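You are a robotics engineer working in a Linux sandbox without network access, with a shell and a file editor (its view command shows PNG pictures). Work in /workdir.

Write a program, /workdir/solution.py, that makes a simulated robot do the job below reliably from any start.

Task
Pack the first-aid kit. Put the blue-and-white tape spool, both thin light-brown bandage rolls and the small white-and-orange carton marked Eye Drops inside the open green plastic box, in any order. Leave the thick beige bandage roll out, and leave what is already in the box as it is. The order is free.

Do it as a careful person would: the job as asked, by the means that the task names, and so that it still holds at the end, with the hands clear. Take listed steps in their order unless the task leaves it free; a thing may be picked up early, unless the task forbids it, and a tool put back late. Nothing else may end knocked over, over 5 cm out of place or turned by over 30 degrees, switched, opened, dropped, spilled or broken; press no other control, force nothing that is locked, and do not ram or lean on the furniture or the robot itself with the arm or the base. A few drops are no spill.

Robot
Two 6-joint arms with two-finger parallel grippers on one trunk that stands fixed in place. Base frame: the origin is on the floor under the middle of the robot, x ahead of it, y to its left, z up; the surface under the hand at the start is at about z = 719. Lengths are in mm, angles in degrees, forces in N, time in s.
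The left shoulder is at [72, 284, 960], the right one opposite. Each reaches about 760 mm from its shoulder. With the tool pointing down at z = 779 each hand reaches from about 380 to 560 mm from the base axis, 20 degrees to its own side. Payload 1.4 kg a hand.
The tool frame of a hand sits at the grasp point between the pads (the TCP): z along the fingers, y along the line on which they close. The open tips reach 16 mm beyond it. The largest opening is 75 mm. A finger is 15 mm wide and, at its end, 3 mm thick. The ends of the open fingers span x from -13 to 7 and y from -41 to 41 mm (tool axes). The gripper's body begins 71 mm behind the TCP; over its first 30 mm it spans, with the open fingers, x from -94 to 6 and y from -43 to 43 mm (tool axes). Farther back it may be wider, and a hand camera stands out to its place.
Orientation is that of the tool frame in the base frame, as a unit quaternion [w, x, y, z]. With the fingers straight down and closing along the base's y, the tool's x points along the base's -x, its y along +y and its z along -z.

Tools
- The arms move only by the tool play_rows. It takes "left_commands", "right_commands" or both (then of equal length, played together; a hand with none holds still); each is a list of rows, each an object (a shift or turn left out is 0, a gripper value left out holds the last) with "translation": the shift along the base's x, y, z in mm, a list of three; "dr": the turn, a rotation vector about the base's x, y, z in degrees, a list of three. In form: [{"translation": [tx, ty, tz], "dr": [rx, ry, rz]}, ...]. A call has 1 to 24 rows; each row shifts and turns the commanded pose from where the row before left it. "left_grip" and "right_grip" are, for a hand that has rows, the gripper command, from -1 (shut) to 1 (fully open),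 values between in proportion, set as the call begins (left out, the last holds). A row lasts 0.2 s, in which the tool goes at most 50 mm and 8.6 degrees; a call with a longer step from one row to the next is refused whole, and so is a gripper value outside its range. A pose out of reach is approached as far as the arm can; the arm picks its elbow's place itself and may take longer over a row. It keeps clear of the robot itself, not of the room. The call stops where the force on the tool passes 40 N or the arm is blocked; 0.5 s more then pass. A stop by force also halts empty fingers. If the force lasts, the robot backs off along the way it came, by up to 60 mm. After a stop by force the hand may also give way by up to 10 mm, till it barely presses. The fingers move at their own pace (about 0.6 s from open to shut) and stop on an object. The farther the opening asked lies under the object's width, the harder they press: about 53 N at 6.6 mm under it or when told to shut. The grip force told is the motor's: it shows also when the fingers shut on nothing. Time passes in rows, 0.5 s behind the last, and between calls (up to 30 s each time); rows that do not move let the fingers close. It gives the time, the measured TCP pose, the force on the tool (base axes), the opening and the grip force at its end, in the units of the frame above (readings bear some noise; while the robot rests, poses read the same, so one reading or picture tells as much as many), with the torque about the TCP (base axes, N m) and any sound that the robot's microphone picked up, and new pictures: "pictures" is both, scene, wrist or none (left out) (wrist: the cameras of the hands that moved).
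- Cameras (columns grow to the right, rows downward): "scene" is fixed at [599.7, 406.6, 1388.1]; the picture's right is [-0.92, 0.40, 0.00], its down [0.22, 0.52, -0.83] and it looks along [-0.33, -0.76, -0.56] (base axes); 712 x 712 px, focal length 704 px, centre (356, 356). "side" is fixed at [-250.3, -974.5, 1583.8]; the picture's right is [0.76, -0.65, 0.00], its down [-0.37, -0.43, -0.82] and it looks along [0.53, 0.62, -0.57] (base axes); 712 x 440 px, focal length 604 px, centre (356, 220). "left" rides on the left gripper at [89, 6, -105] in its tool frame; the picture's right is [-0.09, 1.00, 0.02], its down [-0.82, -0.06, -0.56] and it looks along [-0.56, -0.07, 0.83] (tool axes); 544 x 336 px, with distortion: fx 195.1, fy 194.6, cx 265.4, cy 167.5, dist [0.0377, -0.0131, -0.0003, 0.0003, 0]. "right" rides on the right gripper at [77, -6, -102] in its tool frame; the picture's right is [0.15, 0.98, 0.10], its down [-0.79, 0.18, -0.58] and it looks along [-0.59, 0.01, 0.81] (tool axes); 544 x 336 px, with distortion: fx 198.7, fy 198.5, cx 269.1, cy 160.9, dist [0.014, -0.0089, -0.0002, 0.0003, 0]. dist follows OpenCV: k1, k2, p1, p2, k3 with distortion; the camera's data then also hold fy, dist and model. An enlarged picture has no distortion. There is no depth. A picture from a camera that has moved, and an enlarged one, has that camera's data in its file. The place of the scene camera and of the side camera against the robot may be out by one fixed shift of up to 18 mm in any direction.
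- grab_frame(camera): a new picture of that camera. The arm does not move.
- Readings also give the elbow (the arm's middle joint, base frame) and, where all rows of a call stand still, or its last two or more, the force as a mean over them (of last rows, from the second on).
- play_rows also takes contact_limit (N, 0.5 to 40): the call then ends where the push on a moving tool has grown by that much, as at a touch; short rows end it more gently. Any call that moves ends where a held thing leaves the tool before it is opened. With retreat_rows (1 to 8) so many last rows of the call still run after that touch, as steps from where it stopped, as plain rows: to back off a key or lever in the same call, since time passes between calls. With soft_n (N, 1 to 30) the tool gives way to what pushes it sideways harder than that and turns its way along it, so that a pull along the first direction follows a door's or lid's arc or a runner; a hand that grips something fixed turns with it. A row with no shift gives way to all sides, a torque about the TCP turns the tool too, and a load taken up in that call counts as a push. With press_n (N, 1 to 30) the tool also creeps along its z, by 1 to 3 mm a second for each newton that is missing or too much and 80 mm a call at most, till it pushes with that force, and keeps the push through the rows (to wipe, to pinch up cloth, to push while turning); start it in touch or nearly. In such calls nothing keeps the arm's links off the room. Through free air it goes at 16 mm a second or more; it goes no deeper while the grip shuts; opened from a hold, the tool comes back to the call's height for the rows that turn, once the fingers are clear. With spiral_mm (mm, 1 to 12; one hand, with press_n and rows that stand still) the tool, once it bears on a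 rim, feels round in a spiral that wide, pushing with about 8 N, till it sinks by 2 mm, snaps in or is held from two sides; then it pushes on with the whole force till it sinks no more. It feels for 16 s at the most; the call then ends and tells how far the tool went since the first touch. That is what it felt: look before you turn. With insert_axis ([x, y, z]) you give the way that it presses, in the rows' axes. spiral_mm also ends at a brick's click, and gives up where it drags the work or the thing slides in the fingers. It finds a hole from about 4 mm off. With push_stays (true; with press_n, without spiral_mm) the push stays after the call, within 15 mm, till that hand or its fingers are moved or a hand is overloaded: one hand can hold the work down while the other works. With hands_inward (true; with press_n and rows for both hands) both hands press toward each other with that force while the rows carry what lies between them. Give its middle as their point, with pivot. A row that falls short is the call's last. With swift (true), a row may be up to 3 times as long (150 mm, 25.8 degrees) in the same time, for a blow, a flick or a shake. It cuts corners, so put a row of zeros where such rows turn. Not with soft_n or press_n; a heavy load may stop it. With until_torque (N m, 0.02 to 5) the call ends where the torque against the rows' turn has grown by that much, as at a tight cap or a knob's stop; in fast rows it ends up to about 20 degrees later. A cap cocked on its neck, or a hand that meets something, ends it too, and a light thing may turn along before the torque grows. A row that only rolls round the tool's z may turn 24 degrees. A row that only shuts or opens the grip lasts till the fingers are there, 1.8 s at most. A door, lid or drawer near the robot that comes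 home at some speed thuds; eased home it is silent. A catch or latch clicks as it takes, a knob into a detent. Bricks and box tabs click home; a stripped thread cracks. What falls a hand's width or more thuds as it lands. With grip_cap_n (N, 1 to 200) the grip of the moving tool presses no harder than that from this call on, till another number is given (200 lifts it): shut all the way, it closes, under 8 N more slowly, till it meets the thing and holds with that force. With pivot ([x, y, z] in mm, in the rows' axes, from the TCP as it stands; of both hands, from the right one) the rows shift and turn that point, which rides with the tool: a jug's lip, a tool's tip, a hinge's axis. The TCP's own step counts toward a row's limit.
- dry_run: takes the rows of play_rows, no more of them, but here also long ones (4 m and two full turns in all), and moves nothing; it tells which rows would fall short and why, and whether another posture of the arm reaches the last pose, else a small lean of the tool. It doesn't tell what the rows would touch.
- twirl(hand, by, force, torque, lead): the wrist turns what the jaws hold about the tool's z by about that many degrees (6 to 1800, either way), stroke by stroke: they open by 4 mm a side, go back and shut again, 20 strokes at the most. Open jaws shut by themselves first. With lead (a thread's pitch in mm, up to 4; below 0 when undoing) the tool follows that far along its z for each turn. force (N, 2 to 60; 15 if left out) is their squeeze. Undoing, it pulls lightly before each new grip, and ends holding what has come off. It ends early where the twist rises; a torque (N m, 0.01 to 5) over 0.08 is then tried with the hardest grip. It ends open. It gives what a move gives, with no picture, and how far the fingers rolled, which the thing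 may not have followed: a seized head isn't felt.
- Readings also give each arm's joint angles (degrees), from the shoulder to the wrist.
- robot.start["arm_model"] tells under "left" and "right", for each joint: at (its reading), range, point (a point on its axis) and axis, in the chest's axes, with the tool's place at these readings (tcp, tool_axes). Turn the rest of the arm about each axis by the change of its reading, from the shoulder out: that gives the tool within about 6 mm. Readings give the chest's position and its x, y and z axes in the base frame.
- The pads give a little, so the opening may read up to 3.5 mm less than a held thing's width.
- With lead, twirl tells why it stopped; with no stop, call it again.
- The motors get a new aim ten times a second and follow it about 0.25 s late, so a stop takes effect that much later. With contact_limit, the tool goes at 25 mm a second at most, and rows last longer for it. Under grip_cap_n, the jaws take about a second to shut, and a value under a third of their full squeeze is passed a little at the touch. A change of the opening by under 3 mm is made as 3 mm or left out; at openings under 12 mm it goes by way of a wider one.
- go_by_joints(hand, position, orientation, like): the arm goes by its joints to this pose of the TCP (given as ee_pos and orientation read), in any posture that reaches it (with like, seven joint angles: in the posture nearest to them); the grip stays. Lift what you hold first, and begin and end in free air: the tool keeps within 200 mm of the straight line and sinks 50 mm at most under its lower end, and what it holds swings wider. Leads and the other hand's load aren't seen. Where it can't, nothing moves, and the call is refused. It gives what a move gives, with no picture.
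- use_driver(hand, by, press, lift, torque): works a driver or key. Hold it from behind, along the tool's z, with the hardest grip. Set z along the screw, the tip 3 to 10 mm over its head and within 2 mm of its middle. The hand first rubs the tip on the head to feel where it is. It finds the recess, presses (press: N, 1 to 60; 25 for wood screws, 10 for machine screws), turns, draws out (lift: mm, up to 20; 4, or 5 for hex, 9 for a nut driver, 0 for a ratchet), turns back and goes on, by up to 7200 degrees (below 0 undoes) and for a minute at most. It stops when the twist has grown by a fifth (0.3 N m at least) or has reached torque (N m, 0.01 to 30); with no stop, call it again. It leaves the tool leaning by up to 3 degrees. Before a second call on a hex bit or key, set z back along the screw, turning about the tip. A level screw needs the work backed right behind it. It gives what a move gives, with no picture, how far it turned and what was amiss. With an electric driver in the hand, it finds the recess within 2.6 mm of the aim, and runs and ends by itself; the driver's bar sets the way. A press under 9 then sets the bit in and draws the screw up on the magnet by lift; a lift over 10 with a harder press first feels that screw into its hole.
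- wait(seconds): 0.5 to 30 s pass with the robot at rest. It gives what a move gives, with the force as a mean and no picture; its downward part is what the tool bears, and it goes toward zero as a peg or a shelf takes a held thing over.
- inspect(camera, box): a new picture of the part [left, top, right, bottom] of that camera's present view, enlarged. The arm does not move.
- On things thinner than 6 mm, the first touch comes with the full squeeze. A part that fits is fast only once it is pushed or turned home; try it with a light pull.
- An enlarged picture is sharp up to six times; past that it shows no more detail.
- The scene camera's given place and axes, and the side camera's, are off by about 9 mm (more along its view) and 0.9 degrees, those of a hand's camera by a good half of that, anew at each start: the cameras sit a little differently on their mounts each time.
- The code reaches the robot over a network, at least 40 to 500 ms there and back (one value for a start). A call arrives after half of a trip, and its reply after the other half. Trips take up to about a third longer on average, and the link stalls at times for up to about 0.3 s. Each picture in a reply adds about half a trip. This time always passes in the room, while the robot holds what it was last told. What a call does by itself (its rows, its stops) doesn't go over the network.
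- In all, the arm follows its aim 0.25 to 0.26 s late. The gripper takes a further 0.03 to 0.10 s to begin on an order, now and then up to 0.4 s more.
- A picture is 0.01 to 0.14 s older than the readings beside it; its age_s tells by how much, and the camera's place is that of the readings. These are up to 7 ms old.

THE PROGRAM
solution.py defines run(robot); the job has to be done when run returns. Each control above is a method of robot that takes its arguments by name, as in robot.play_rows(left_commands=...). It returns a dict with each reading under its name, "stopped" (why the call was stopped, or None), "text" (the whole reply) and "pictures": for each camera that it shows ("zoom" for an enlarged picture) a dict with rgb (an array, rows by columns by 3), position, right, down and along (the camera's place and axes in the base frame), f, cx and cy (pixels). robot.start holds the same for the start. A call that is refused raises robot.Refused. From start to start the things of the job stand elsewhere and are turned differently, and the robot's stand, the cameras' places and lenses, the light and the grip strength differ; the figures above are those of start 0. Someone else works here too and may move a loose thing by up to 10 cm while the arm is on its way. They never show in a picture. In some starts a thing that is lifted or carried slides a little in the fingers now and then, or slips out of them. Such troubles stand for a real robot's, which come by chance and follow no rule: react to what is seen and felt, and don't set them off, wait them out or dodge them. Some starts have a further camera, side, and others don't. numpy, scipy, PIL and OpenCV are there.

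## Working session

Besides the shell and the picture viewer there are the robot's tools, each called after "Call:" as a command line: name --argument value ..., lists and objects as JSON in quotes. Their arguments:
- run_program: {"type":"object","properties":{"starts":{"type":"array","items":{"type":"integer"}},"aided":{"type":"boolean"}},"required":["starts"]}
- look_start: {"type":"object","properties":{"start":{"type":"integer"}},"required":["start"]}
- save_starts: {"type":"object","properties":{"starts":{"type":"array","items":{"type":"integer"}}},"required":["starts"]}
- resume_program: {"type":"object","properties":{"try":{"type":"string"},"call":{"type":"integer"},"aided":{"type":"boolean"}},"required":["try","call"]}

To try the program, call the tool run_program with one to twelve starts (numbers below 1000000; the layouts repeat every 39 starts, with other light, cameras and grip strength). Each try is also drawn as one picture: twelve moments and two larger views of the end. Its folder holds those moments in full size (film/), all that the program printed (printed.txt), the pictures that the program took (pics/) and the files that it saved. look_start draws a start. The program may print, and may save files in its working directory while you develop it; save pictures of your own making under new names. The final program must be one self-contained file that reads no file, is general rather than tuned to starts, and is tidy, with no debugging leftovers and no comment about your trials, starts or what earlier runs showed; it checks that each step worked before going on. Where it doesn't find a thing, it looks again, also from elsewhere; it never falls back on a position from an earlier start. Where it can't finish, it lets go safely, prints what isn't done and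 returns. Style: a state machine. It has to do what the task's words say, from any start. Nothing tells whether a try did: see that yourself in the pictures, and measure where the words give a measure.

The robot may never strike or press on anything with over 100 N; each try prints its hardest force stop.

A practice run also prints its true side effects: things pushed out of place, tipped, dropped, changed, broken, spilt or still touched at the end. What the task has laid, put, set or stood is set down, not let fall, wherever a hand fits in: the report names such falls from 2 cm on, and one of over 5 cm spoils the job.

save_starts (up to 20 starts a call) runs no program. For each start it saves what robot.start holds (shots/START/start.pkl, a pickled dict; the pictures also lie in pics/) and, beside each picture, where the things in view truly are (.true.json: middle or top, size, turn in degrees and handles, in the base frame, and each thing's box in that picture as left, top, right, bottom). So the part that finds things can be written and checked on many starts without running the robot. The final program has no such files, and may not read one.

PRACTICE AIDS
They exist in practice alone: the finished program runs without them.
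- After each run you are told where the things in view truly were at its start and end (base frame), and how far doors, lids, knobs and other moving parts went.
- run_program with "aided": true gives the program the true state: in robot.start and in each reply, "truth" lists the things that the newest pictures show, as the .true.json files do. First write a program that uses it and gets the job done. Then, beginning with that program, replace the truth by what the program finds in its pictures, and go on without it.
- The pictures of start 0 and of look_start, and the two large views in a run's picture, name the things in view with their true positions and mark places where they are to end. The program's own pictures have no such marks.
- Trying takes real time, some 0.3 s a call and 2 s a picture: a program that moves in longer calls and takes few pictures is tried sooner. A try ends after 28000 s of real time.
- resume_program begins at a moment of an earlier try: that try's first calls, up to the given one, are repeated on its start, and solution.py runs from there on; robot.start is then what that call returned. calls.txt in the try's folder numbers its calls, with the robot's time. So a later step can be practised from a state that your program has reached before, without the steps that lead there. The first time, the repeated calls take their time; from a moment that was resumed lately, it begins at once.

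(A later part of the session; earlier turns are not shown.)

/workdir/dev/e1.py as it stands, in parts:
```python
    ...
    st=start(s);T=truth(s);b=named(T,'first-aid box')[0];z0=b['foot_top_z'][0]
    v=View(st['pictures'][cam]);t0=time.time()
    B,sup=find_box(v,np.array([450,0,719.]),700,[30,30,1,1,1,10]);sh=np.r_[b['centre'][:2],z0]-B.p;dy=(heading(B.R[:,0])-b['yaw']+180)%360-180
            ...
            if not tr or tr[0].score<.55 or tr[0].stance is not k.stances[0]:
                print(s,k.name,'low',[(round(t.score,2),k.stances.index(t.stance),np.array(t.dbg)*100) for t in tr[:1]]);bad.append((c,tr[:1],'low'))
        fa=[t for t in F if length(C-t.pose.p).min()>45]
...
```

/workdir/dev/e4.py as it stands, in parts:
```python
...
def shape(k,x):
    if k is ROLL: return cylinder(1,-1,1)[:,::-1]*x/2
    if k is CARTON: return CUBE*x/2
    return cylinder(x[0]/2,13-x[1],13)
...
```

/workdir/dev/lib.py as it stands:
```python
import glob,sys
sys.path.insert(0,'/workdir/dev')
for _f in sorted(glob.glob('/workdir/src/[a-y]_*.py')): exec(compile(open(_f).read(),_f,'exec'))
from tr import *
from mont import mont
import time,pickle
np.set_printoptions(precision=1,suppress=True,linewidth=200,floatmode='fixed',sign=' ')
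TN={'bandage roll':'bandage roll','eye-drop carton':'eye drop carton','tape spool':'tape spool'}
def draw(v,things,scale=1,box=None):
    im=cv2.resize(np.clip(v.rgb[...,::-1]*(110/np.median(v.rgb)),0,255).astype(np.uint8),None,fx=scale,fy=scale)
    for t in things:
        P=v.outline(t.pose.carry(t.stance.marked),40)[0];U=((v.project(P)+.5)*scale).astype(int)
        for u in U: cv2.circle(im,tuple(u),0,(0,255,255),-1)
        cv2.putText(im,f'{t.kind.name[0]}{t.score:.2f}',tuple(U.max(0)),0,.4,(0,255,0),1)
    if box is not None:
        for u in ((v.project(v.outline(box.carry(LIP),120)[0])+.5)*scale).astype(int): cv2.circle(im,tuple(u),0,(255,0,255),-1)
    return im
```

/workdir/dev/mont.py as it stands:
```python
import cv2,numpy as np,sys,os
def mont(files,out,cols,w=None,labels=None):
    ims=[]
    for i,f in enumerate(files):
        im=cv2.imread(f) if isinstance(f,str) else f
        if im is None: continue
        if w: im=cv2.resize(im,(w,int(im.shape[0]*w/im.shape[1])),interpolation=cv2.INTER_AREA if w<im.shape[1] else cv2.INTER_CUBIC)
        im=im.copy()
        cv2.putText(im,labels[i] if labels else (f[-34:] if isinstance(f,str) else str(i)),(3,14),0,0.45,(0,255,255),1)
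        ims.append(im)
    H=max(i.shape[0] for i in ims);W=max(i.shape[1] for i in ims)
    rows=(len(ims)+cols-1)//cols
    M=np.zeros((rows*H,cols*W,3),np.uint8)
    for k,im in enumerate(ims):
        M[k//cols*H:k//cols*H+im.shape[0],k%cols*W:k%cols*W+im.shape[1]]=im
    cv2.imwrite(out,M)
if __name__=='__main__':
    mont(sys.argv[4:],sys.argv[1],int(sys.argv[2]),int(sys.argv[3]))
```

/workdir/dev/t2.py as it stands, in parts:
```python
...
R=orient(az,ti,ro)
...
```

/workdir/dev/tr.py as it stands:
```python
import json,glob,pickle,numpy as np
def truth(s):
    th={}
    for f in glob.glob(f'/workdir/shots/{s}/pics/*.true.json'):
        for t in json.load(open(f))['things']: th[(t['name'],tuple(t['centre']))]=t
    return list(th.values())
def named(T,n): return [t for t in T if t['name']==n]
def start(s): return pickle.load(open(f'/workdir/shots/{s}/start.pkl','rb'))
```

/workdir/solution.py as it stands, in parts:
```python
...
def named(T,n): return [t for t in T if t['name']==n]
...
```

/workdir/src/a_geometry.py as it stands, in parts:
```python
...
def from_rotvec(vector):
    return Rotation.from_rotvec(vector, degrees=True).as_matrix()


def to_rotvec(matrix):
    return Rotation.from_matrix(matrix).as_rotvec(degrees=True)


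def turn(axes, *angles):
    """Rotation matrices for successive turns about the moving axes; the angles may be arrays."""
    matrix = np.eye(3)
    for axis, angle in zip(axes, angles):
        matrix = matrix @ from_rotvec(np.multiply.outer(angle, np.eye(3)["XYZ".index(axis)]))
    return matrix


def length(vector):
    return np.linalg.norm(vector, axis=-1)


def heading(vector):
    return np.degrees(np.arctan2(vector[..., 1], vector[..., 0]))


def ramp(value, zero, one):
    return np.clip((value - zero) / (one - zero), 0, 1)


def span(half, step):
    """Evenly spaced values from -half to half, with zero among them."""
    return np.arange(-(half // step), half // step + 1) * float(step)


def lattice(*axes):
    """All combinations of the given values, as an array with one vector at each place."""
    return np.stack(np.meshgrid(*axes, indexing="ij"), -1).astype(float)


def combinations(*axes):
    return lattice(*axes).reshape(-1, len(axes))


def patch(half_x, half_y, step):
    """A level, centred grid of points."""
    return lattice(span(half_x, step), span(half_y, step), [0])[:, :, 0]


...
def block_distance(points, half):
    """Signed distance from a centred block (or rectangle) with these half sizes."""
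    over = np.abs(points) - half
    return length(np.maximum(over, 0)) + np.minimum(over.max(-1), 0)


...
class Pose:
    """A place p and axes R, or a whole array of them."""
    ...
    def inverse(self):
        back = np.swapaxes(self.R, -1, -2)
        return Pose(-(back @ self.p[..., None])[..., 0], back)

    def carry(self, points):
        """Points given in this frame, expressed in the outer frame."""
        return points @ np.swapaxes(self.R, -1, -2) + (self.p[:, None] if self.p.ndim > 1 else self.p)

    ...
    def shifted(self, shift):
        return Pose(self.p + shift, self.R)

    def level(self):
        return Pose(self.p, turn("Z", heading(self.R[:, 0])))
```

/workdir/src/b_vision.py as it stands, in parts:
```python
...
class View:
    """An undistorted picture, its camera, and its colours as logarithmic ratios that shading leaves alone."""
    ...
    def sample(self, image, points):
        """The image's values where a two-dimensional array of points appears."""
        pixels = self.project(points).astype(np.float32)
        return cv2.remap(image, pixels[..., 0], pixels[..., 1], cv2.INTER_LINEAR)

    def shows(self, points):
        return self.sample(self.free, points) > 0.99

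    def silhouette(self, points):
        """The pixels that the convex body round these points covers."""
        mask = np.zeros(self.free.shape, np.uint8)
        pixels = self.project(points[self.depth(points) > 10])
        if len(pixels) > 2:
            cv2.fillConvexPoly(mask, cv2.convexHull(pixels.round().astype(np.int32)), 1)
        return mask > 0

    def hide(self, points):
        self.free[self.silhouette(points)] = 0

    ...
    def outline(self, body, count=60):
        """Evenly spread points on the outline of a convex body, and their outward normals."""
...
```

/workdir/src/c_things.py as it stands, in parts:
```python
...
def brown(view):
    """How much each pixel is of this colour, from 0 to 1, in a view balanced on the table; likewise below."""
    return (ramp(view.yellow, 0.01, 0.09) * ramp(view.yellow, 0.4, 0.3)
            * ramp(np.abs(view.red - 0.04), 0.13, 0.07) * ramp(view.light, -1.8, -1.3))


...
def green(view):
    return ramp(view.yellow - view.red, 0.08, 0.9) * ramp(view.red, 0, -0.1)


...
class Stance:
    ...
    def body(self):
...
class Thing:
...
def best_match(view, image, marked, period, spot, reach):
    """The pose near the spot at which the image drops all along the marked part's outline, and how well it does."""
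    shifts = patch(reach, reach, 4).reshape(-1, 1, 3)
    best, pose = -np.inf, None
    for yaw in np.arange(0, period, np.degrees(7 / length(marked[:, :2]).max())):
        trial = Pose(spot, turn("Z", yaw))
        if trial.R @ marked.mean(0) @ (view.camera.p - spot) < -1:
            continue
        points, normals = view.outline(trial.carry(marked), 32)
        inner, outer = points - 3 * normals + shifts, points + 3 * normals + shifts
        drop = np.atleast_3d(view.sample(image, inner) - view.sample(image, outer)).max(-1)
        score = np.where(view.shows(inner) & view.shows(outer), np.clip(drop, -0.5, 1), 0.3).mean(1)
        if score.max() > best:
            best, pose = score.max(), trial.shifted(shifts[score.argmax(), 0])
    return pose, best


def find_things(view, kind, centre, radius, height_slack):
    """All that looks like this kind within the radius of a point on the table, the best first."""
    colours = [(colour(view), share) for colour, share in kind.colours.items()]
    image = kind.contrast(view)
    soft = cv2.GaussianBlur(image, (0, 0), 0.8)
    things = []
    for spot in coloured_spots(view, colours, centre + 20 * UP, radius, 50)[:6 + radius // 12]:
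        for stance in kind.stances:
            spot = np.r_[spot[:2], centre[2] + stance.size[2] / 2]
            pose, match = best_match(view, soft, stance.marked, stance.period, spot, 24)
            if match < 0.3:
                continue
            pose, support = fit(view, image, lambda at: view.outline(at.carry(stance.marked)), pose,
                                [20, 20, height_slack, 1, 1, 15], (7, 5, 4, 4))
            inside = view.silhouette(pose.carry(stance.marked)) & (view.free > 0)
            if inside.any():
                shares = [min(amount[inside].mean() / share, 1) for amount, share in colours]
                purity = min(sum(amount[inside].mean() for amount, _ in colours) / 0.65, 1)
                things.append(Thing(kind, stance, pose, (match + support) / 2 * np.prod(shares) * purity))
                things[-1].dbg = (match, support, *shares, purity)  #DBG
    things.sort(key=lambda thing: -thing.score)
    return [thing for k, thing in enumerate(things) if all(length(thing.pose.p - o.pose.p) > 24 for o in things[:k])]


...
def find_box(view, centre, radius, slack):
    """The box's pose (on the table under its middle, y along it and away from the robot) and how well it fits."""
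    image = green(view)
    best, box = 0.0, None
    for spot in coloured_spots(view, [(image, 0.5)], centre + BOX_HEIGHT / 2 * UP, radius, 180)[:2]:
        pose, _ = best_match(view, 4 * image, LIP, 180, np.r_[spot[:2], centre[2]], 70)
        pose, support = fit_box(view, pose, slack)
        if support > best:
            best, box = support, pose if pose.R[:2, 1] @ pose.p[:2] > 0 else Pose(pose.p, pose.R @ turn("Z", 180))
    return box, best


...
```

View /workdir/view/a.png

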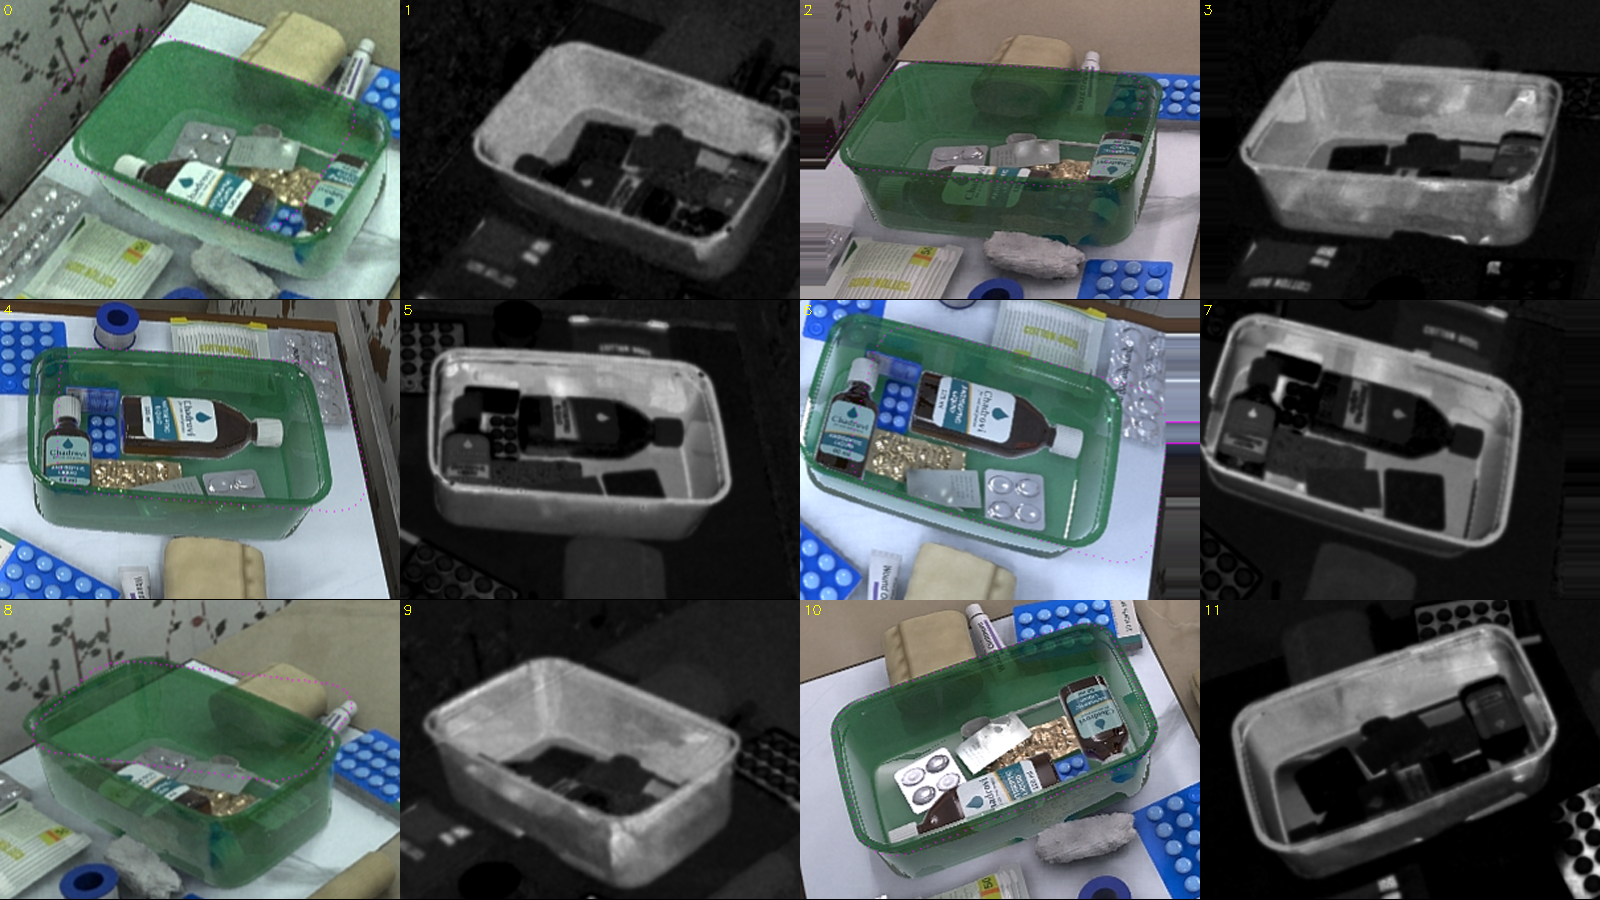

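```bash
cd /workdir && python - <<'EOF'
a=open('src/c_things.py').read()
a=a.replace("np.r_[spot[:2], centre[2]], 70)","np.r_[spot[:2], centre[2]], 130)")
a=a.replace("ramp(view.red, 0, -0.1)","ramp(view.red, 0, -0.1) * ramp(view.yellow, -0.6, -0.3)")
a=a.replace("ramp(view.yellow, 0.01, 0.09)","ramp(view.yellow, 0.005, 0.08)")
a=a.replace('''        if trial.R @ marked.mean(0) @ (view.camera.p - spot) < -1:
''','''        facing, sight = trial.R @ marked.mean(0), view.camera.p - spot
        if length(facing) > 1 and facing @ sight < 0.3 * length(facing) * length(sight):
''')
a=a.replace('''            inside = view.silhouette(pose.carry(stance.marked)) & (view.free > 0)
            if inside.any():
                shares = [min(amount[inside].mean() / share, 1) for amount, share in colours]
                purity = min(sum(amount[inside].mean() for amount, _ in colours) / 0.65, 1)
                things.append(Thing(kind, stance, pose, (match + support) / 2 * np.prod(shares) * purity))
                things[-1].dbg = (match, support, *shares, purity)  #DBG
''','''            score = (match + support) / 2 * colour_match(view, colours, pose.carry(stance.marked))
            things.append(Thing(kind, stance, pose, score if stance is kind.stances[0] else 0.85 * score))
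            things[-1].dbg = (match, support, colour_match(view, colours, pose.carry(stance.marked)))  #DBG
''')
a=a.replace('''def find_things(''','''def colour_match(view, colours, body):
    """From 0 to 1: the body is filled with these colours, and they don't simply go on all round it."""
    inside = view.silhouette(body) & (view.free > 0)
    points, normals = view.outline(body)
    ring = points + normals * np.array([4, 6, 8])[:, None, None]
    shown = view.shows(ring)
    if not inside.any() or shown.mean() < 0.5:
        return 0.0
    within = np.array([image[inside].mean() for image, _ in colours])
    around = np.array([view.sample(image, ring)[shown].mean() for image, _ in colours])
    shares = np.minimum(within / [share for _, share in colours], 1)
    return shares.prod() * min(within.sum() / 0.65, 1) * (1 - 0.5 * ramp((around / (within + 1e-3)).min(), 0.3, 0.7))


def find_things(''')
open('src/c_things.py','w').write(a)
a=open('dev/e1.py').read()
a=a.replace("round(t.score,2)","int(100*t.score)").replace("    v=View(st['pictures'][cam])","    if cam not in st['pictures']: continue\n    v=View(st['pictures'][cam])")
open('dev/e1.py','w').write(a)
EOF
python dev/e1.py side > /tmp/side.txt & python dev/e1.py scene; wait; grep -c low /tmp/side.txt; grep -v low /tmp/side.txt
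```

```text
1 eye-drop carton false 0.55 [-494.0 -285.0    7.2] [  64.4   45.0  100.0]
6 eye-drop carton false 0.52 [-163.5  -68.8   14.7] [ 81.5  56.7  75.7]
10 eye-drop carton false 0.51 [-150.8 -183.6   26.1] [ 71.4  50.0  83.6]
18 bandage roll low [(50, 0, array([ 70.4,  41.7,  90.7]))]
19 bandage roll low [(54, 0, array([ 70.0,  45.0,  95.0]))]
39 eye-drop carton false 0.51 [-402.9 -153.5   31.7] [ 63.2  43.3  95.8]
40 eye-drop carton false 0.53 [-370.2 -112.1   28.3] [  63.1   43.3  100.0]
42 eye-drop carton false 0.54 [-198.6 -542.3   33.6] [ 79.6  53.3  80.8]
44 box 0.48125 [-9.5  3.9  4.8] 1.9427701029403295
45 eye-drop carton false 0.53 [-176.8 -266.1   13.1] [ 70.1  45.0  92.8]
50 box 0.75625 [-45.7  -7.9  -2.0] 0.09573757385726367
52 bandage roll low [(50, 0, array([ 65.0,  56.7,  82.6]))]
53 eye-drop carton false 0.51 [-181.6  151.0   25.8] [  56.2   45.0  100.0]
56 eye-drop carton false 0.51 [-160.0  -65.2   12.5] [ 80.3  53.3  75.6]
box                    40 [ 48.1  57.9  78.4  88.2  93.8] [  7.4  11.1  20.9  30.8  46.4] [ 0.0  0.2  0.9  2.3  3.5]
bandage roll           80 [ 50.2  61.4  76.1  88.7  95.6] [  2.9   4.2   7.2  11.0  16.3]
bandage roll false     40 [  7.1  18.9  30.1  41.6  47.2]
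eye-drop carton        40 [ 59.4  70.8  81.8  93.0  95.8] [  1.7   2.6   8.3  11.9  16.5]
eye-drop carton false  40 [  2.0   9.6  25.5  52.4  54.7]
tape spool             40 [  88.9   94.1   99.9  100.0  100.0] [  0.6   2.1   5.4   9.8  13.8]
tape spool false       40 [  0.0   0.0  11.3  41.6  47.9]
21
1 eye-drop carton false 0.54 [-175.1  134.6   10.4] [ 62.0  48.3  98.1]
2 tape spool false 0.66 [ 105.0 -108.5   20.6] [  65.6   90.0  100.0]
7 eye-drop carton false 0.55 [-203.3  143.0    6.0] [ 65.6  51.7  94.0]
10 eye-drop carton false 0.54 [-207.6 -427.3   16.8] [ 67.7  46.7  94.3]
12 eye-drop carton false 0.55 [-318.8 -192.6    6.9] [  60.4   50.0  100.0]
13 eye-drop carton false 0.53 [-190.7   -8.8   16.5] [ 68.1  53.3  87.8]
15 eye-drop carton false 0.6 [-200.6  170.2   19.6] [ 57.0  70.0  94.8]
42 eye-drop carton false 0.56 [-242.3  197.4    5.8] [  64.3   48.3  100.0]
47 eye-drop carton false 0.58 [-420.8 -110.2    6.5] [  69.9   46.7  100.0]
52 eye-drop carton false 0.51 [-195.8 -117.4   10.3] [ 66.1  51.7  86.0]
box                    40 [ 55.6  66.2  80.0  91.2  95.6] [  2.4   4.5  13.5  28.6  41.0] [ 0.2  0.3  0.9  2.0  3.1]
bandage roll           80 [ 17.2  44.6  61.6  79.3  94.7] [  1.4   3.4   6.2  10.0  13.2]
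bandage roll false     40 [  5.9  16.9  30.9  47.6  49.9]
eye-drop carton        40 [ 24.8  51.2  74.1  88.3  97.0] [  3.1   3.9   5.4  12.0  14.6]
eye-drop carton false  40 [ 10.3  19.4  34.4  55.1  60.2]
tape spool             40 [  69.1   88.8   97.7  100.0  100.0] [  1.1   2.0   3.8   9.1  14.9]
tape spool false       40 [  0.0   0.0  12.9  41.8  66.1]
```

```bash
cd /workdir
cat > src/d_arm.py <<'EOF'
# ---------------------------------------------------------------- the arms

FULL_OPENING = 75.0
PAD = np.array([-2.0, 0, 7])                # the middle between the gripping pads, in tool axes
WRIST = np.array([-44.0, 0, -166.4])
UPPER_ARM, FOREARM, WRIST_LINK, SHOULDER_OFFSET = 264.0, 252.3, 74.0, 20.0
LONGEST_STRETCH = UPPER_ARM + FOREARM - 1.5
FINGER_FRONT = 7.0
FINGER = np.array([[16, -6, 3], [-12, -30, 7], [-36, -56, 16], [-53, -97, 24], [-85, -97, 24.0]])  # z, back, thickness


def finger_outline(opening):
    """Points along the fingers' edges as the hand camera sees them, and the edges' directions, in tool axes."""
    corners = np.array([[7, 20.9, -48], [7, 6.5, -14], [7, 1, 15], [7, 0.2, 16], [-6, 0.8, 16], [-7, 0, 15],
                        [-28.4, 0.5, -12], [-47.5, 1.5, -36]]) + [0, opening / 2, 0]
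    edges = np.array([(start + (end - start) * (k + 0.5) / count, end - start)
                      for start, end, count in zip(corners, corners[1:], (10, 10, 0, 2, 0, 10, 6))
                      for k in range(count)])
    return np.r_[edges[:, 0], edges[:, 0] * [1, -1, 1]], np.r_[-edges[:, 1], edges[:, 1] * [1, -1, 1]]


def hand_pieces(opening, margin=1.5):
    """Convex pieces, in tool axes, that cover what the hand camera sees of the hand."""
    pieces = [combinations([-100, 10], [-48, 48], [-50, -90])]
    for side in (1, -1):
        for sections in zip(FINGER, FINGER[1:]):
            pieces.append(np.concatenate([
                combinations([back - margin, FINGER_FRONT + margin],
                             side * (opening / 2 + np.array([-margin, thickness + margin])), [z + margin])
                for z, back, thickness in sections]))
    return pieces


class Arm:
    """One arm with its gripper and camera. Poses are the tool's true ones, as far as the cameras have shown them."""

    def __init__(self, robot, side):
        self.robot, self.side = robot, side
        self.outward = 1 if side == "left" else -1
        self.base = np.array([60.0, 300 * self.outward, 960])
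        self.lean = np.zeros(3)             # how the tool is turned against its reading, in the arm's plane's axes
        self.take(robot.start)
        self.aim = self.home = self.read
        view = View(robot.start["pictures"][side])
        self.mount = self.read.inverse() @ view.camera
        self.eye = self.mount
        self.calibrated = 0.0
        self.calibrate(view)
        self.sight = self.mounted(view, Pose(np.zeros(3), np.eye(3)))

    # ---- sensing

    def take(self, reply):
        self.read = Pose(np.array(reply[self.side + "_ee_pos"], float),
                         Rotation.from_quat(np.roll(reply[self.side + "_orientation"], -1)).as_matrix())
        self.opening = reply[self.side + "_opening"]

    def leaned(self, pose, sign):
        return Pose(pose.p, from_rotvec(turn("Z", heading(pose.p - self.base)) @ (sign * self.lean)) @ pose.R)

    @property
    def pose(self):
        return self.leaned(self.read, 1)

    def calibrate(self, view):
        """Measure the camera's place against the fingers, if this view shows them better than any before."""
        points, tangents = finger_outline(self.opening)
        view.camera = self.mount
        tool, support = fit(view, -4 * view.light, lambda at: (at.carry(points), view.across(at.carry(points), tangents)),
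                            Pose(np.zeros(3), np.eye(3)), [8, 8, 8, 0.01, 0.01, 0.01], (14, 8, 4, 2, 2))
        if support > max(self.calibrated, 0.5):
            self.eye, self.calibrated = tool.inverse() @ self.mount, support

    def mounted(self, view, tool):
        view.camera = tool @ self.eye
        for piece in hand_pieces(self.opening):
            view.hide(tool.carry(piece))
        return view

    def look(self):
        view = View(self.robot.grab_frame(camera=self.side)["pictures"][self.side])
        self.read = view.camera @ self.mount.inverse()
        self.read.R = Rotation.from_matrix(self.read.R).as_matrix()
        if self.calibrated < 0.95 and self.opening > 50:
            self.calibrate(view)
        return self.mounted(view, self.pose)

    # ---- shape and reach

    def spheres(self, opening):
        """Middles (tool axes) and radii of spheres that stand for the fingers, the hand and its camera."""
        rows = []
        for z in np.linspace(FINGER[0, 0], FINGER[-1, 0], 12):
            back, thickness = (np.interp(-z, -FINGER[:, 0], FINGER[:, k]) for k in (1, 2))
            wide = max(opening / 2 + thickness, 43 if z < -60 else 0)
            rows += [(x, y, z, 0) for x in np.linspace(back, FINGER_FRONT, 2 + int(-back / 35)) for y in (-wide, wide)]
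        camera = self.eye.carry(np.array([0, 0, -14.0]))
        rows += [(FINGER_FRONT, y, z, 0) for y in (-22, 0, 22) for z in (-62, -85)]
        rows += [(*point, 7) for point in np.linspace([-16, 0, camera[2]], camera, 9)[:-1]]
        rows += [(WRIST[0], 0, z, 29) for z in (-100, -140, -180)] + [(*camera, 18)]
        return np.array(rows)[:, :3], np.array(rows)[:, 3]

    def posture(self, pose):
        """The arm's swing and the tool's pitch, yaw and roll; the shoulder-to-wrist stretch; the wrist's bend."""
        pose = self.leaned(pose, -1)
        wrist = pose.p + pose.R @ WRIST - self.base
        swing = heading(wrist)
        axes = turn("Z", -swing) @ pose.R
        pitch = np.arctan2(axes[..., 0, 2], axes[..., 2, 2]) % (2 * np.pi)
        yaw = -np.arcsin(np.clip(axes[..., 1, 2], -1, 1))
        roll = np.arctan2(axes[..., 1, 0], axes[..., 1, 1])
        out = length(wrist[..., :2]) - SHOULDER_OFFSET - WRIST_LINK * np.sin(pitch)
        rise = wrist[..., 2] - WRIST_LINK * np.cos(pitch)
        stretch = np.hypot(out, rise)
        inner = np.arccos(np.clip((stretch ** 2 + FOREARM ** 2 - UPPER_ARM ** 2) / (2 * stretch * FOREARM), -1, 1))
        bend = np.degrees(pitch - np.arctan2(out, rise) - inner) - 13.8
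        return np.stack([swing, *np.degrees([pitch, yaw, roll])], -1), stretch, bend

    def strain(self, pose):
        """A cost that grows toward the limits of the arm's reach and joints, and is infinite beyond them."""
        angles, stretch, bend = self.posture(pose)
        roll = np.abs(angles[..., 3])
        possible = (stretch < LONGEST_STRETCH) & (stretch > 130) & (np.abs(bend) < 85) & (roll < 112)
        return np.where(possible, 12 * ramp(stretch, 490, LONGEST_STRETCH) ** 3 + 4 * ramp(roll, 60, 112) ** 2, np.inf)

    def within_reach(self, pose, stretch=LONGEST_STRETCH):
        """The pose, drawn toward the shoulder as far as is needed to reach it."""
        for _ in range(3):
            angles, needed, _ = self.posture(pose)
            pose = pose.shifted(-np.maximum(needed - stretch, 0)[..., None] * turn("Z", angles[..., 0])[..., 0])
        return pose

    # ---- moving

    def play(self, rows, **options):
        """Play rows; tell whether they ran to their end."""
        for first in range(0, len(rows), 24):
            reply = self.robot.play_rows(**{self.side + "_commands": rows[first:first + 24]}, **options)
            self.take(reply)
            if reply["stopped"]:
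                self.aim = self.read
                return False
        return True

    def move(self, goal, step=25.0, **options):
        """Lead the arm's aim along a straight line, turning the tool the way that its joints allow."""
        start, goal = self.leaned(self.aim, 1), self.within_reach(goal)
        first, last = self.posture(start)[0], self.posture(goal)[0]
        count = int(max(length(goal.p - start.p) / step, np.abs(last - first).sum() / 7.5)) + 1
        rows = []
        for place, angles in zip(np.linspace(start.p, goal.p, count + 1)[1:], np.linspace(first, last, count + 1)[1:]):
            aim = self.leaned(self.within_reach(Pose(place, turn("ZYXZ", *angles))), -1)
            rows.append({"translation": (aim.p - self.aim.p).tolist(), "dr": to_rotvec(aim.R @ self.aim.R.T).tolist()})
            self.aim = aim
        done = self.play(rows, **options)
        if length(self.aim.p - self.read.p) > 45 or length(to_rotvec(self.aim.R @ self.read.R.T)) > 8:
            self.aim, done = self.read, False
        return done

    def nudge(self, shift, **options):
        return self.move(self.leaned(self.aim, 1).shifted(shift), step=10, **options)

    def settle(self, goal, tolerance=1.5, **options):
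        """Bring the tool itself to the goal, which friction makes it stop short of; tell how far off it stays."""
        goal = self.within_reach(goal, LONGEST_STRETCH - 1)
        for _ in range(5):
            lag = np.clip(self.aim.p - self.read.p, -22, 22)
            if not self.move(goal.shifted(lag), step=12, **options) or length(goal.p - self.read.p) < tolerance:
                break
        return length(goal.p - self.read.p)

    def rise(self, height):
        """Go straight up to this height, if the tool is under it."""
        return self.read.p[2] > height - 15 or self.move(self.pose.shifted((height + 8 - self.read.p[2]) * UP), step=15)

    def open(self, opening):
        self.play([{}], **{self.side + "_grip": float(np.clip(2 * opening / FULL_OPENING - 1, -1, 1))})

    def close(self, squeeze):
        self.play([{}] * 6, grip_cap_n=squeeze, **{self.side + "_grip": -1.0})
EOF
cat > src/e_plan.py <<'EOF'
# ---------------------------------------------------------------- the inside of the box

CELL = 3.0


def beyond_wall(points):
    """How far points (box axes) lie outside the box's tapering wall; below zero inside it."""
    return (block_distance(points[..., :2], BOX_HALF - BOX_CORNER) - BOX_CORNER
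            + np.interp(points[..., 2], [0, BOX_HEIGHT], [11, 5]))


class Contents:
    """The height of what lies in the box, from pictures taken at several places over it."""

    def __init__(self, sightings):
        self.cells = patch(*BOX_HALF, CELL)
        levels = np.arange(CELL, BOX_HEIGHT + CELL, CELL)
        cost = np.dstack([self.mismatch(sightings, level) + 0.0006 * level for level in levels])
        jump = np.minimum(0.012 * np.abs(levels[:, None] - levels), 0.35)
        total = np.zeros_like(cost)
        for quarter in range(4):
            carried = 0.0
            for row, summed in zip(np.rot90(cost, quarter), np.rot90(total, quarter)):
                summed += row + carried
                carried = ((row + carried)[:, None] + jump).min(-1)
                carried -= carried.min(-1, keepdims=True)
        heights = ndimage.grey_opening(ndimage.median_filter(levels[total.argmin(-1)], 3), 3)
        self.heights = np.where(beyond_wall(self.cells) < 0, heights, 0)
        above = np.arange(0, 2 * BOX_HEIGHT, CELL) - self.heights[..., None]
        self.distances = np.where(above > 0, np.minimum(above, ndimage.distance_transform_edt(above > 0, CELL)),
                                  CELL - ndimage.distance_transform_edt(above <= 0, CELL))

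    def mismatch(self, sightings, level):
        """How much the pictures differ at each cell, were its top at this height."""
        rows, columns = self.cells.shape[:2]
        plane = lattice(*(span(1.5 * count - 0.5, 1) * CELL / 3 for count in (rows, columns)), [level])[:, :, 0]
        flats = [(view.sample(view.colour, box.carry(plane)), view.shows(box.carry(plane))) for view, box in sightings]
        cost = 0.0
        for (one, one_shows), (other, other_shows) in zip(flats, flats[1:] + flats[:1]):
            difference = one - other
            difference -= np.median(difference[::4, ::4], (0, 1))
            cost += np.where(one_shows & other_shows, np.minimum(np.abs(difference).sum(-1), 0.4), 0.2) / len(flats)
        return cost.reshape(rows, 3, columns, 3).mean((1, 3))

    def index(self, points):
        return np.moveaxis((points - self.cells[0, 0]) / CELL, -1, 0)

    def height(self, points):
        return ndimage.map_coordinates(self.heights, self.index(points)[:2], order=1, mode="nearest")

    def distance(self, points):
        return ndimage.map_coordinates(self.distances, self.index(points), order=1, mode="nearest")

    def resting_places(self, stance):
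        """Level poses (box axes) in which a thing fits in, and a cost for each: low, flat, roomy spots are best."""
        half = stance.size / 2
        foot = patch(*half[:2] + 4, CELL).reshape(-1, 3)
        if stance.axis == "z":
            foot = foot[length(foot) < half[0] + 4]
        across = np.maximum(np.abs(foot[:, 1]) - 4, 0)
        belly = half[2] - np.sqrt(np.maximum(half[2] ** 2 - across ** 2, 0)) if stance.axis == "x" else 0
        share = foot[:, :2] / half[:2]
        corners = [((share * signs > [0.3, 0.45]) & (share * signs < 1)).all(1) for signs in CUBE[::2, :2]]
        x, y, yaw = combinations(span(BOX_HALF[0], 4), span(BOX_HALF[1], 5), np.arange(0, 180, 10)).T
        places = Pose(np.c_[x, y, np.full(len(x), half[2])], turn("Z", yaw))
        room = -beyond_wall(places.carry(stance.body() * [1, 1, 0])).max(1)
        places, room = places[room > 3], room[room > 3]
        under = self.height(places.carry(foot))
        rest = (under - belly).max(1)
        wobble = np.maximum(rest - np.min([under[:, corner].max(1) for corner in corners], 0) - 2, 0)
        places.p[:, 2] += rest
        proud = np.maximum(rest + stance.size[2] + 5 - BOX_HEIGHT, 0)
        return places, 1.5 * wobble + 0.3 * rest + 3 * proud + np.maximum(8 - room, 0) - 0.03 * np.abs(places.p[:, 1])


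# ---------------------------------------------------------------- choosing poses for the hand

PITCHES = np.arange(-10, 56, 5.0)
CARRY_HEIGHT = BOX_HEIGHT + 52
TRUNK = Pose(np.array([65.0, 0, 430]), np.eye(3)), np.array([118.0, 450, 432])
CLUTTER_HEIGHT = 48.0


def cheapest(costs, surcharge):
    """The index with the least cost plus surcharge(indices), and that sum; the surcharge is reckoned lazily."""
    order = np.argsort(costs)
    best, least = None, np.inf
    for first in range(0, len(order), 1000):
        batch = order[first:first + 1000]
        if costs[batch[0]] >= least:
            break
        total = costs[batch] + surcharge(batch)
        if total.min() < least:
            best, least = batch[total.argmin()], total.min()
    return best, least


def crowding(clearances, wanted, least):
    """A cost for the smallest of each row of clearances: zero from the wanted one up, infinite under the least."""
    clearance = clearances.min(-1)
    return np.where(clearance < least, np.inf, 40 * ramp(clearance, wanted, least) ** 2)


def room_cost(box, points, radii):
    """Keeps the hand off the robot's trunk, and out of the unseen space behind the box."""
    behind = BOX_HALF[1] + 60 - box.local(points)[..., 1]
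    return crowding(np.minimum(block_distance(TRUNK[0].local(points), TRUNK[1]), behind) - radii, 30, 5)


def grip_pose(pitch, lean=0.0, height=3.0):
    """The tool in a thing's axes: fingers pitched toward its x, leaning round its x, pads this high over its middle."""
    axes = turn("XY", lean, 180 - pitch)
    return Pose(np.multiply.outer(height, UP) - axes @ PAD, axes)


def approach_opening(stance):
    return min(stance.size[1] + (16 if stance.axis == "z" else 24), FULL_OPENING)


def plan_grasp(arm, box, thing, neighbours, pitch_costs, like=None):
    """The best tool pose for gripping the thing across its y, the fingers' pitch in it, and its cost."""
    stance = thing.stance
    yaws = np.arange(0, 360, 4 if stance.axis == "z" else 180)
    yaw, pitch, lean, height = combinations(yaws, PITCHES, span(30, 5), [3, 6, 9] if stance.axis != "x" else [3]).T
    tools = thing.pose.level() @ Pose(np.zeros(3), turn("Z", yaw)) @ grip_pose(pitch, lean, height)
    above = arm.within_reach(tools.shifted(CARRY_HEIGHT * UP), 490)
    costs = (arm.strain(tools) + arm.strain(above) + np.interp(pitch, PITCHES, pitch_costs) + 1.5 * height
             + lean ** 2 * (0.02 if stance.axis == "x" else 0.06))
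    if like is not None:
        costs += 0.15 * np.minimum(length(to_rotvec(tools.R @ like.R.T)), 40)
    middles, radii = arm.spheres(approach_opening(stance))
    table = thing.pose.p[2] - stance.size[2] / 2

    def surcharge(batch):
        points = tools[batch].carry(middles)
        local = box.local(points)
        off_box = block_distance(np.maximum(np.stack([beyond_wall(local) + 50, local[..., 2]], -1), 0), [55, BOX_HEIGHT])
        cost = (room_cost(box, points, radii) + crowding(off_box - radii, 22, 0)
                + crowding(points[..., 2] - table - 2 * radii, 4, -2))
        for other in neighbours:
            cost += np.minimum(crowding(block_distance(other.pose.local(points), other.stance.size / 2) - radii, 6, -3), 60)
        return cost

    best, cost = cheapest(costs, surcharge)
    return (None, None, cost) if best is None else (tools[best], pitch[best], cost)


def plan_set_down(arm, box, contents, stance, places, grip, tips):
    """The best tool pose (box axes) for setting down a thing held with this grip and tipped by one of the tips."""
    places, place_costs = places
    rolls = stance.axis == "x"
    yaw, lean, tip = combinations([0, 180], span(20, 10) if rolls else span(6, 6), tips).T
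    grips = Pose(np.zeros(3), turn("ZXY", yaw, lean, tip)) @ grip
    grip_costs = 0.05 * tip ** 2 + lean ** 2 * (0.01 if rolls else 0.1)
    place, variant = combinations(np.argsort(place_costs)[:4000], np.arange(len(yaw))).T.astype(int)
    middles, radii = arm.spheres(stance.size[1] + 8)

    def surcharge(batch):
        tools = places[place[batch]] @ grips[variant[batch]]
        cost = arm.strain(box @ tools)
        able = np.isfinite(cost)
        local = tools[able].carry(middles)
        outside = beyond_wall(local)
        off_wall = block_distance(np.stack([outside - 5, local[..., 2]], -1), [5, BOX_HEIGHT])
        off_contents = np.where(outside > 0, local[..., 2] - CLUTTER_HEIGHT, contents.distance(local))
        cost[able] += (room_cost(box, local @ box.R.T + box.p, radii) + crowding(off_wall - radii, 13, 1)
                       + crowding(off_contents - radii, 4, -4))
        return cost

    best, cost = cheapest(place_costs[place] + grip_costs[variant], surcharge)
    return None if best is None else places[place[best]] @ grips[variant[best]], cost


def plan_view(arm, box, points, height, shifts):
    """The tool pose that shows the points from as nearly overhead as can be, also when moved by any of the shifts."""
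    middle = points.mean(0)
    back, yaw, lean, pitch = combinations(np.arange(0, 200, 20), span(110, 10), span(40, 10), np.arange(-25, 26, 5)).T
    swing = heading(middle - arm.base)
    axes = turn("ZXY", swing + yaw, lean, 180 - pitch)
    eyes = np.r_[middle[:2], box.p[2] + height] - np.outer(back, turn("Z", swing)[:, 0])
    tools = Pose(eyes - axes @ arm.eye.p, axes)
    costs = 0.2 * back + 0.05 * np.abs(lean) + np.max([arm.strain(tools.shifted(shift)) for shift in shifts], 0)
    costs += 0.01 * np.abs(arm.posture(tools)[0][:, 3] - arm.posture(arm.pose)[0][3])
    middles, radii = arm.spheres(FULL_OPENING)

    def surcharge(batch):
        cost = 0.0
        for shift in shifts:
            moved = tools[batch].shifted(shift)
            hand = moved.carry(middles)
            cost += (100 * (1 - arm.sight.shows(moved.inverse().carry(points)).mean(1)) + room_cost(box, hand, radii)
                     + crowding(hand[..., 2] - radii - box.p[2] - BOX_HEIGHT, 40, 25))
        return cost / len(shifts)

    best, _ = cheapest(costs, surcharge)
    return None if best is None else tools[best]


def plan_parking(arm, box):
    """A folded pose in front of the arm's own shoulder, swung inward if the space behind the box calls for it."""
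    swing = arm.outward * np.arange(10, -61, -10)
    tools = Pose(arm.base + turn("Z", swing) @ [200, 0, 30], turn("ZY", swing, 180))
    middles, radii = arm.spheres(FULL_OPENING)
    excess = (box.local(tools.carry(middles))[..., 1] + radii).max(1) - BOX_HALF[1]
    return tools[np.maximum(excess, 0).argmin()]
EOF
cat > dev/e7.py <<'EOF'
from lib import *
class Rb: pass
st=start(0);v=View(st['pictures']['side']);b=named(truth(0),'first-aid box')[0];B=Pose(np.r_[b['centre'][:2],719],turn('Z',b['yaw']))
o=B.local(v.camera.p);d=B.R.T@v.camera.R@np.r_[(np.array([555,62])-v.centre)/v.f,1];print('room corner',o+d*(190-o[1])/d[1])
for s in list(range(0,20,3)):
    r=Rb();r.start=start(s);o=''
    for h in('left','right'):
        A=Arm(r,h);o+=f' {A.calibrated:.2f} {A.eye.p-A.mount.p} {A.posture(A.pose)[0]} {A.posture(A.pose)[2]:.1f}'
    print(s,o,r.start['right_joint angles'])
print(sorted(round(float(Arm(type('R',(),dict(start=start(s))),h).calibrated),2) for s in list(range(20))+list(range(39,59)) for h in('left','right')))
EOF
python dev/e7.py
```

```text
room corner [-574.4  190.0  318.9]
0  0.96 [-2.1 -0.2  3.6] [-53.3 179.4   0.5 -53.1] 87.5 0.97 [-3.8 -2.9  0.0] [-12.4 180.0  -0.5 -12.7] 76.0 [-12.4, 0.2, 0.0, 103.8, 76.1, 89.6, -12.8]
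3  0.96 [-0.6 -1.9 -4.2] [-50.9 179.7   0.4 -50.8] 87.4 0.97 [  3.2   0.2 -10.0] [  0.7 179.9  -0.3   0.8] 78.4 [0.7, -6.1, 0.0, 107.5, 78.4, 89.6, 0.8]
6  0.96 [-0.7 -1.6 -5.8] [-48.6 179.5   0.5 -48.4] 82.0 0.96 [ 5.8 -3.2  0.8] [-13.6 180.0  -0.4 -14.1] 76.0 [-13.6, 2.2, 0.0, 101.8, 76.0, 89.6, -14.2]
9  0.93 [  2.7   5.7 -13.8] [-48.2 179.5   0.6 -47.8] 83.8 0.97 [-1.3  6.1  2.0] [  4.7 180.2  -0.4   4.8] 78.1 [4.7, -1.5, 0.0, 103.6, 78.1, 89.7, 4.8]
12  0.92 [ 1.2  5.5 -0.5] [-45.7 179.8  -0.2 -45.5] 80.8 0.97 [-6.9  2.3  1.8] [ 10.2 179.7  -0.4  10.2] 87.6 [10.2, 6.1, 0.0, 86.0, 87.6, 89.6, 10.2]
15  0.95 [-0.0 -5.7  5.4] [-43.7 179.7  -0.3 -43.5] 78.4 0.99 [ 5.6  1.4 -2.0] [ 12.0 179.9  -0.3  12.0] 76.7 [11.9, 7.4, 0.0, 95.8, 76.7, 89.7, 12.0]
18  0.95 [  6.9   0.2 -11.7] [-49.3 179.6   0.5 -49.1] 85.7 0.95 [-1.0  2.5 -2.8] [ -6.8 179.8  -0.5  -7.4] 79.3 [-6.7, 9.9, 0.0, 90.6, 79.4, 89.6, -7.3]
[0.91, 0.92, 0.92, 0.92, 0.92, 0.93, 0.93, 0.93, 0.93, 0.93, 0.93, 0.93, 0.95, 0.95, 0.95, 0.95, 0.95, 0.95, 0.95, 0.95, 0.95, 0.95, 0.95, 0.96, 0.96, 0.96, 0.96, 0.96, 0.96, 0.96, 0.96, 0.96, 0.96, 0.96, 0.96, 0.96, 0.96, 0.96, 0.96, 0.96, 0.96, 0.97, 0.97, 0.97, 0.97, 0.97, 0.97, 0.97, 0.97, 0.97, 0.97, 0.97, 0.97, 0.97, 0.97, 0.97, 0.99, 0.99, 0.99, 0.99, 0.99, 0.99, 0.99, 0.99, 0.99, 0.99, 0.99, 0.99, 0.99, 0.99, 0.99, 0.99, 0.99, 0.99, 0.99, 1.0, 1.0, 1.0, 1.0, 1.0]
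```

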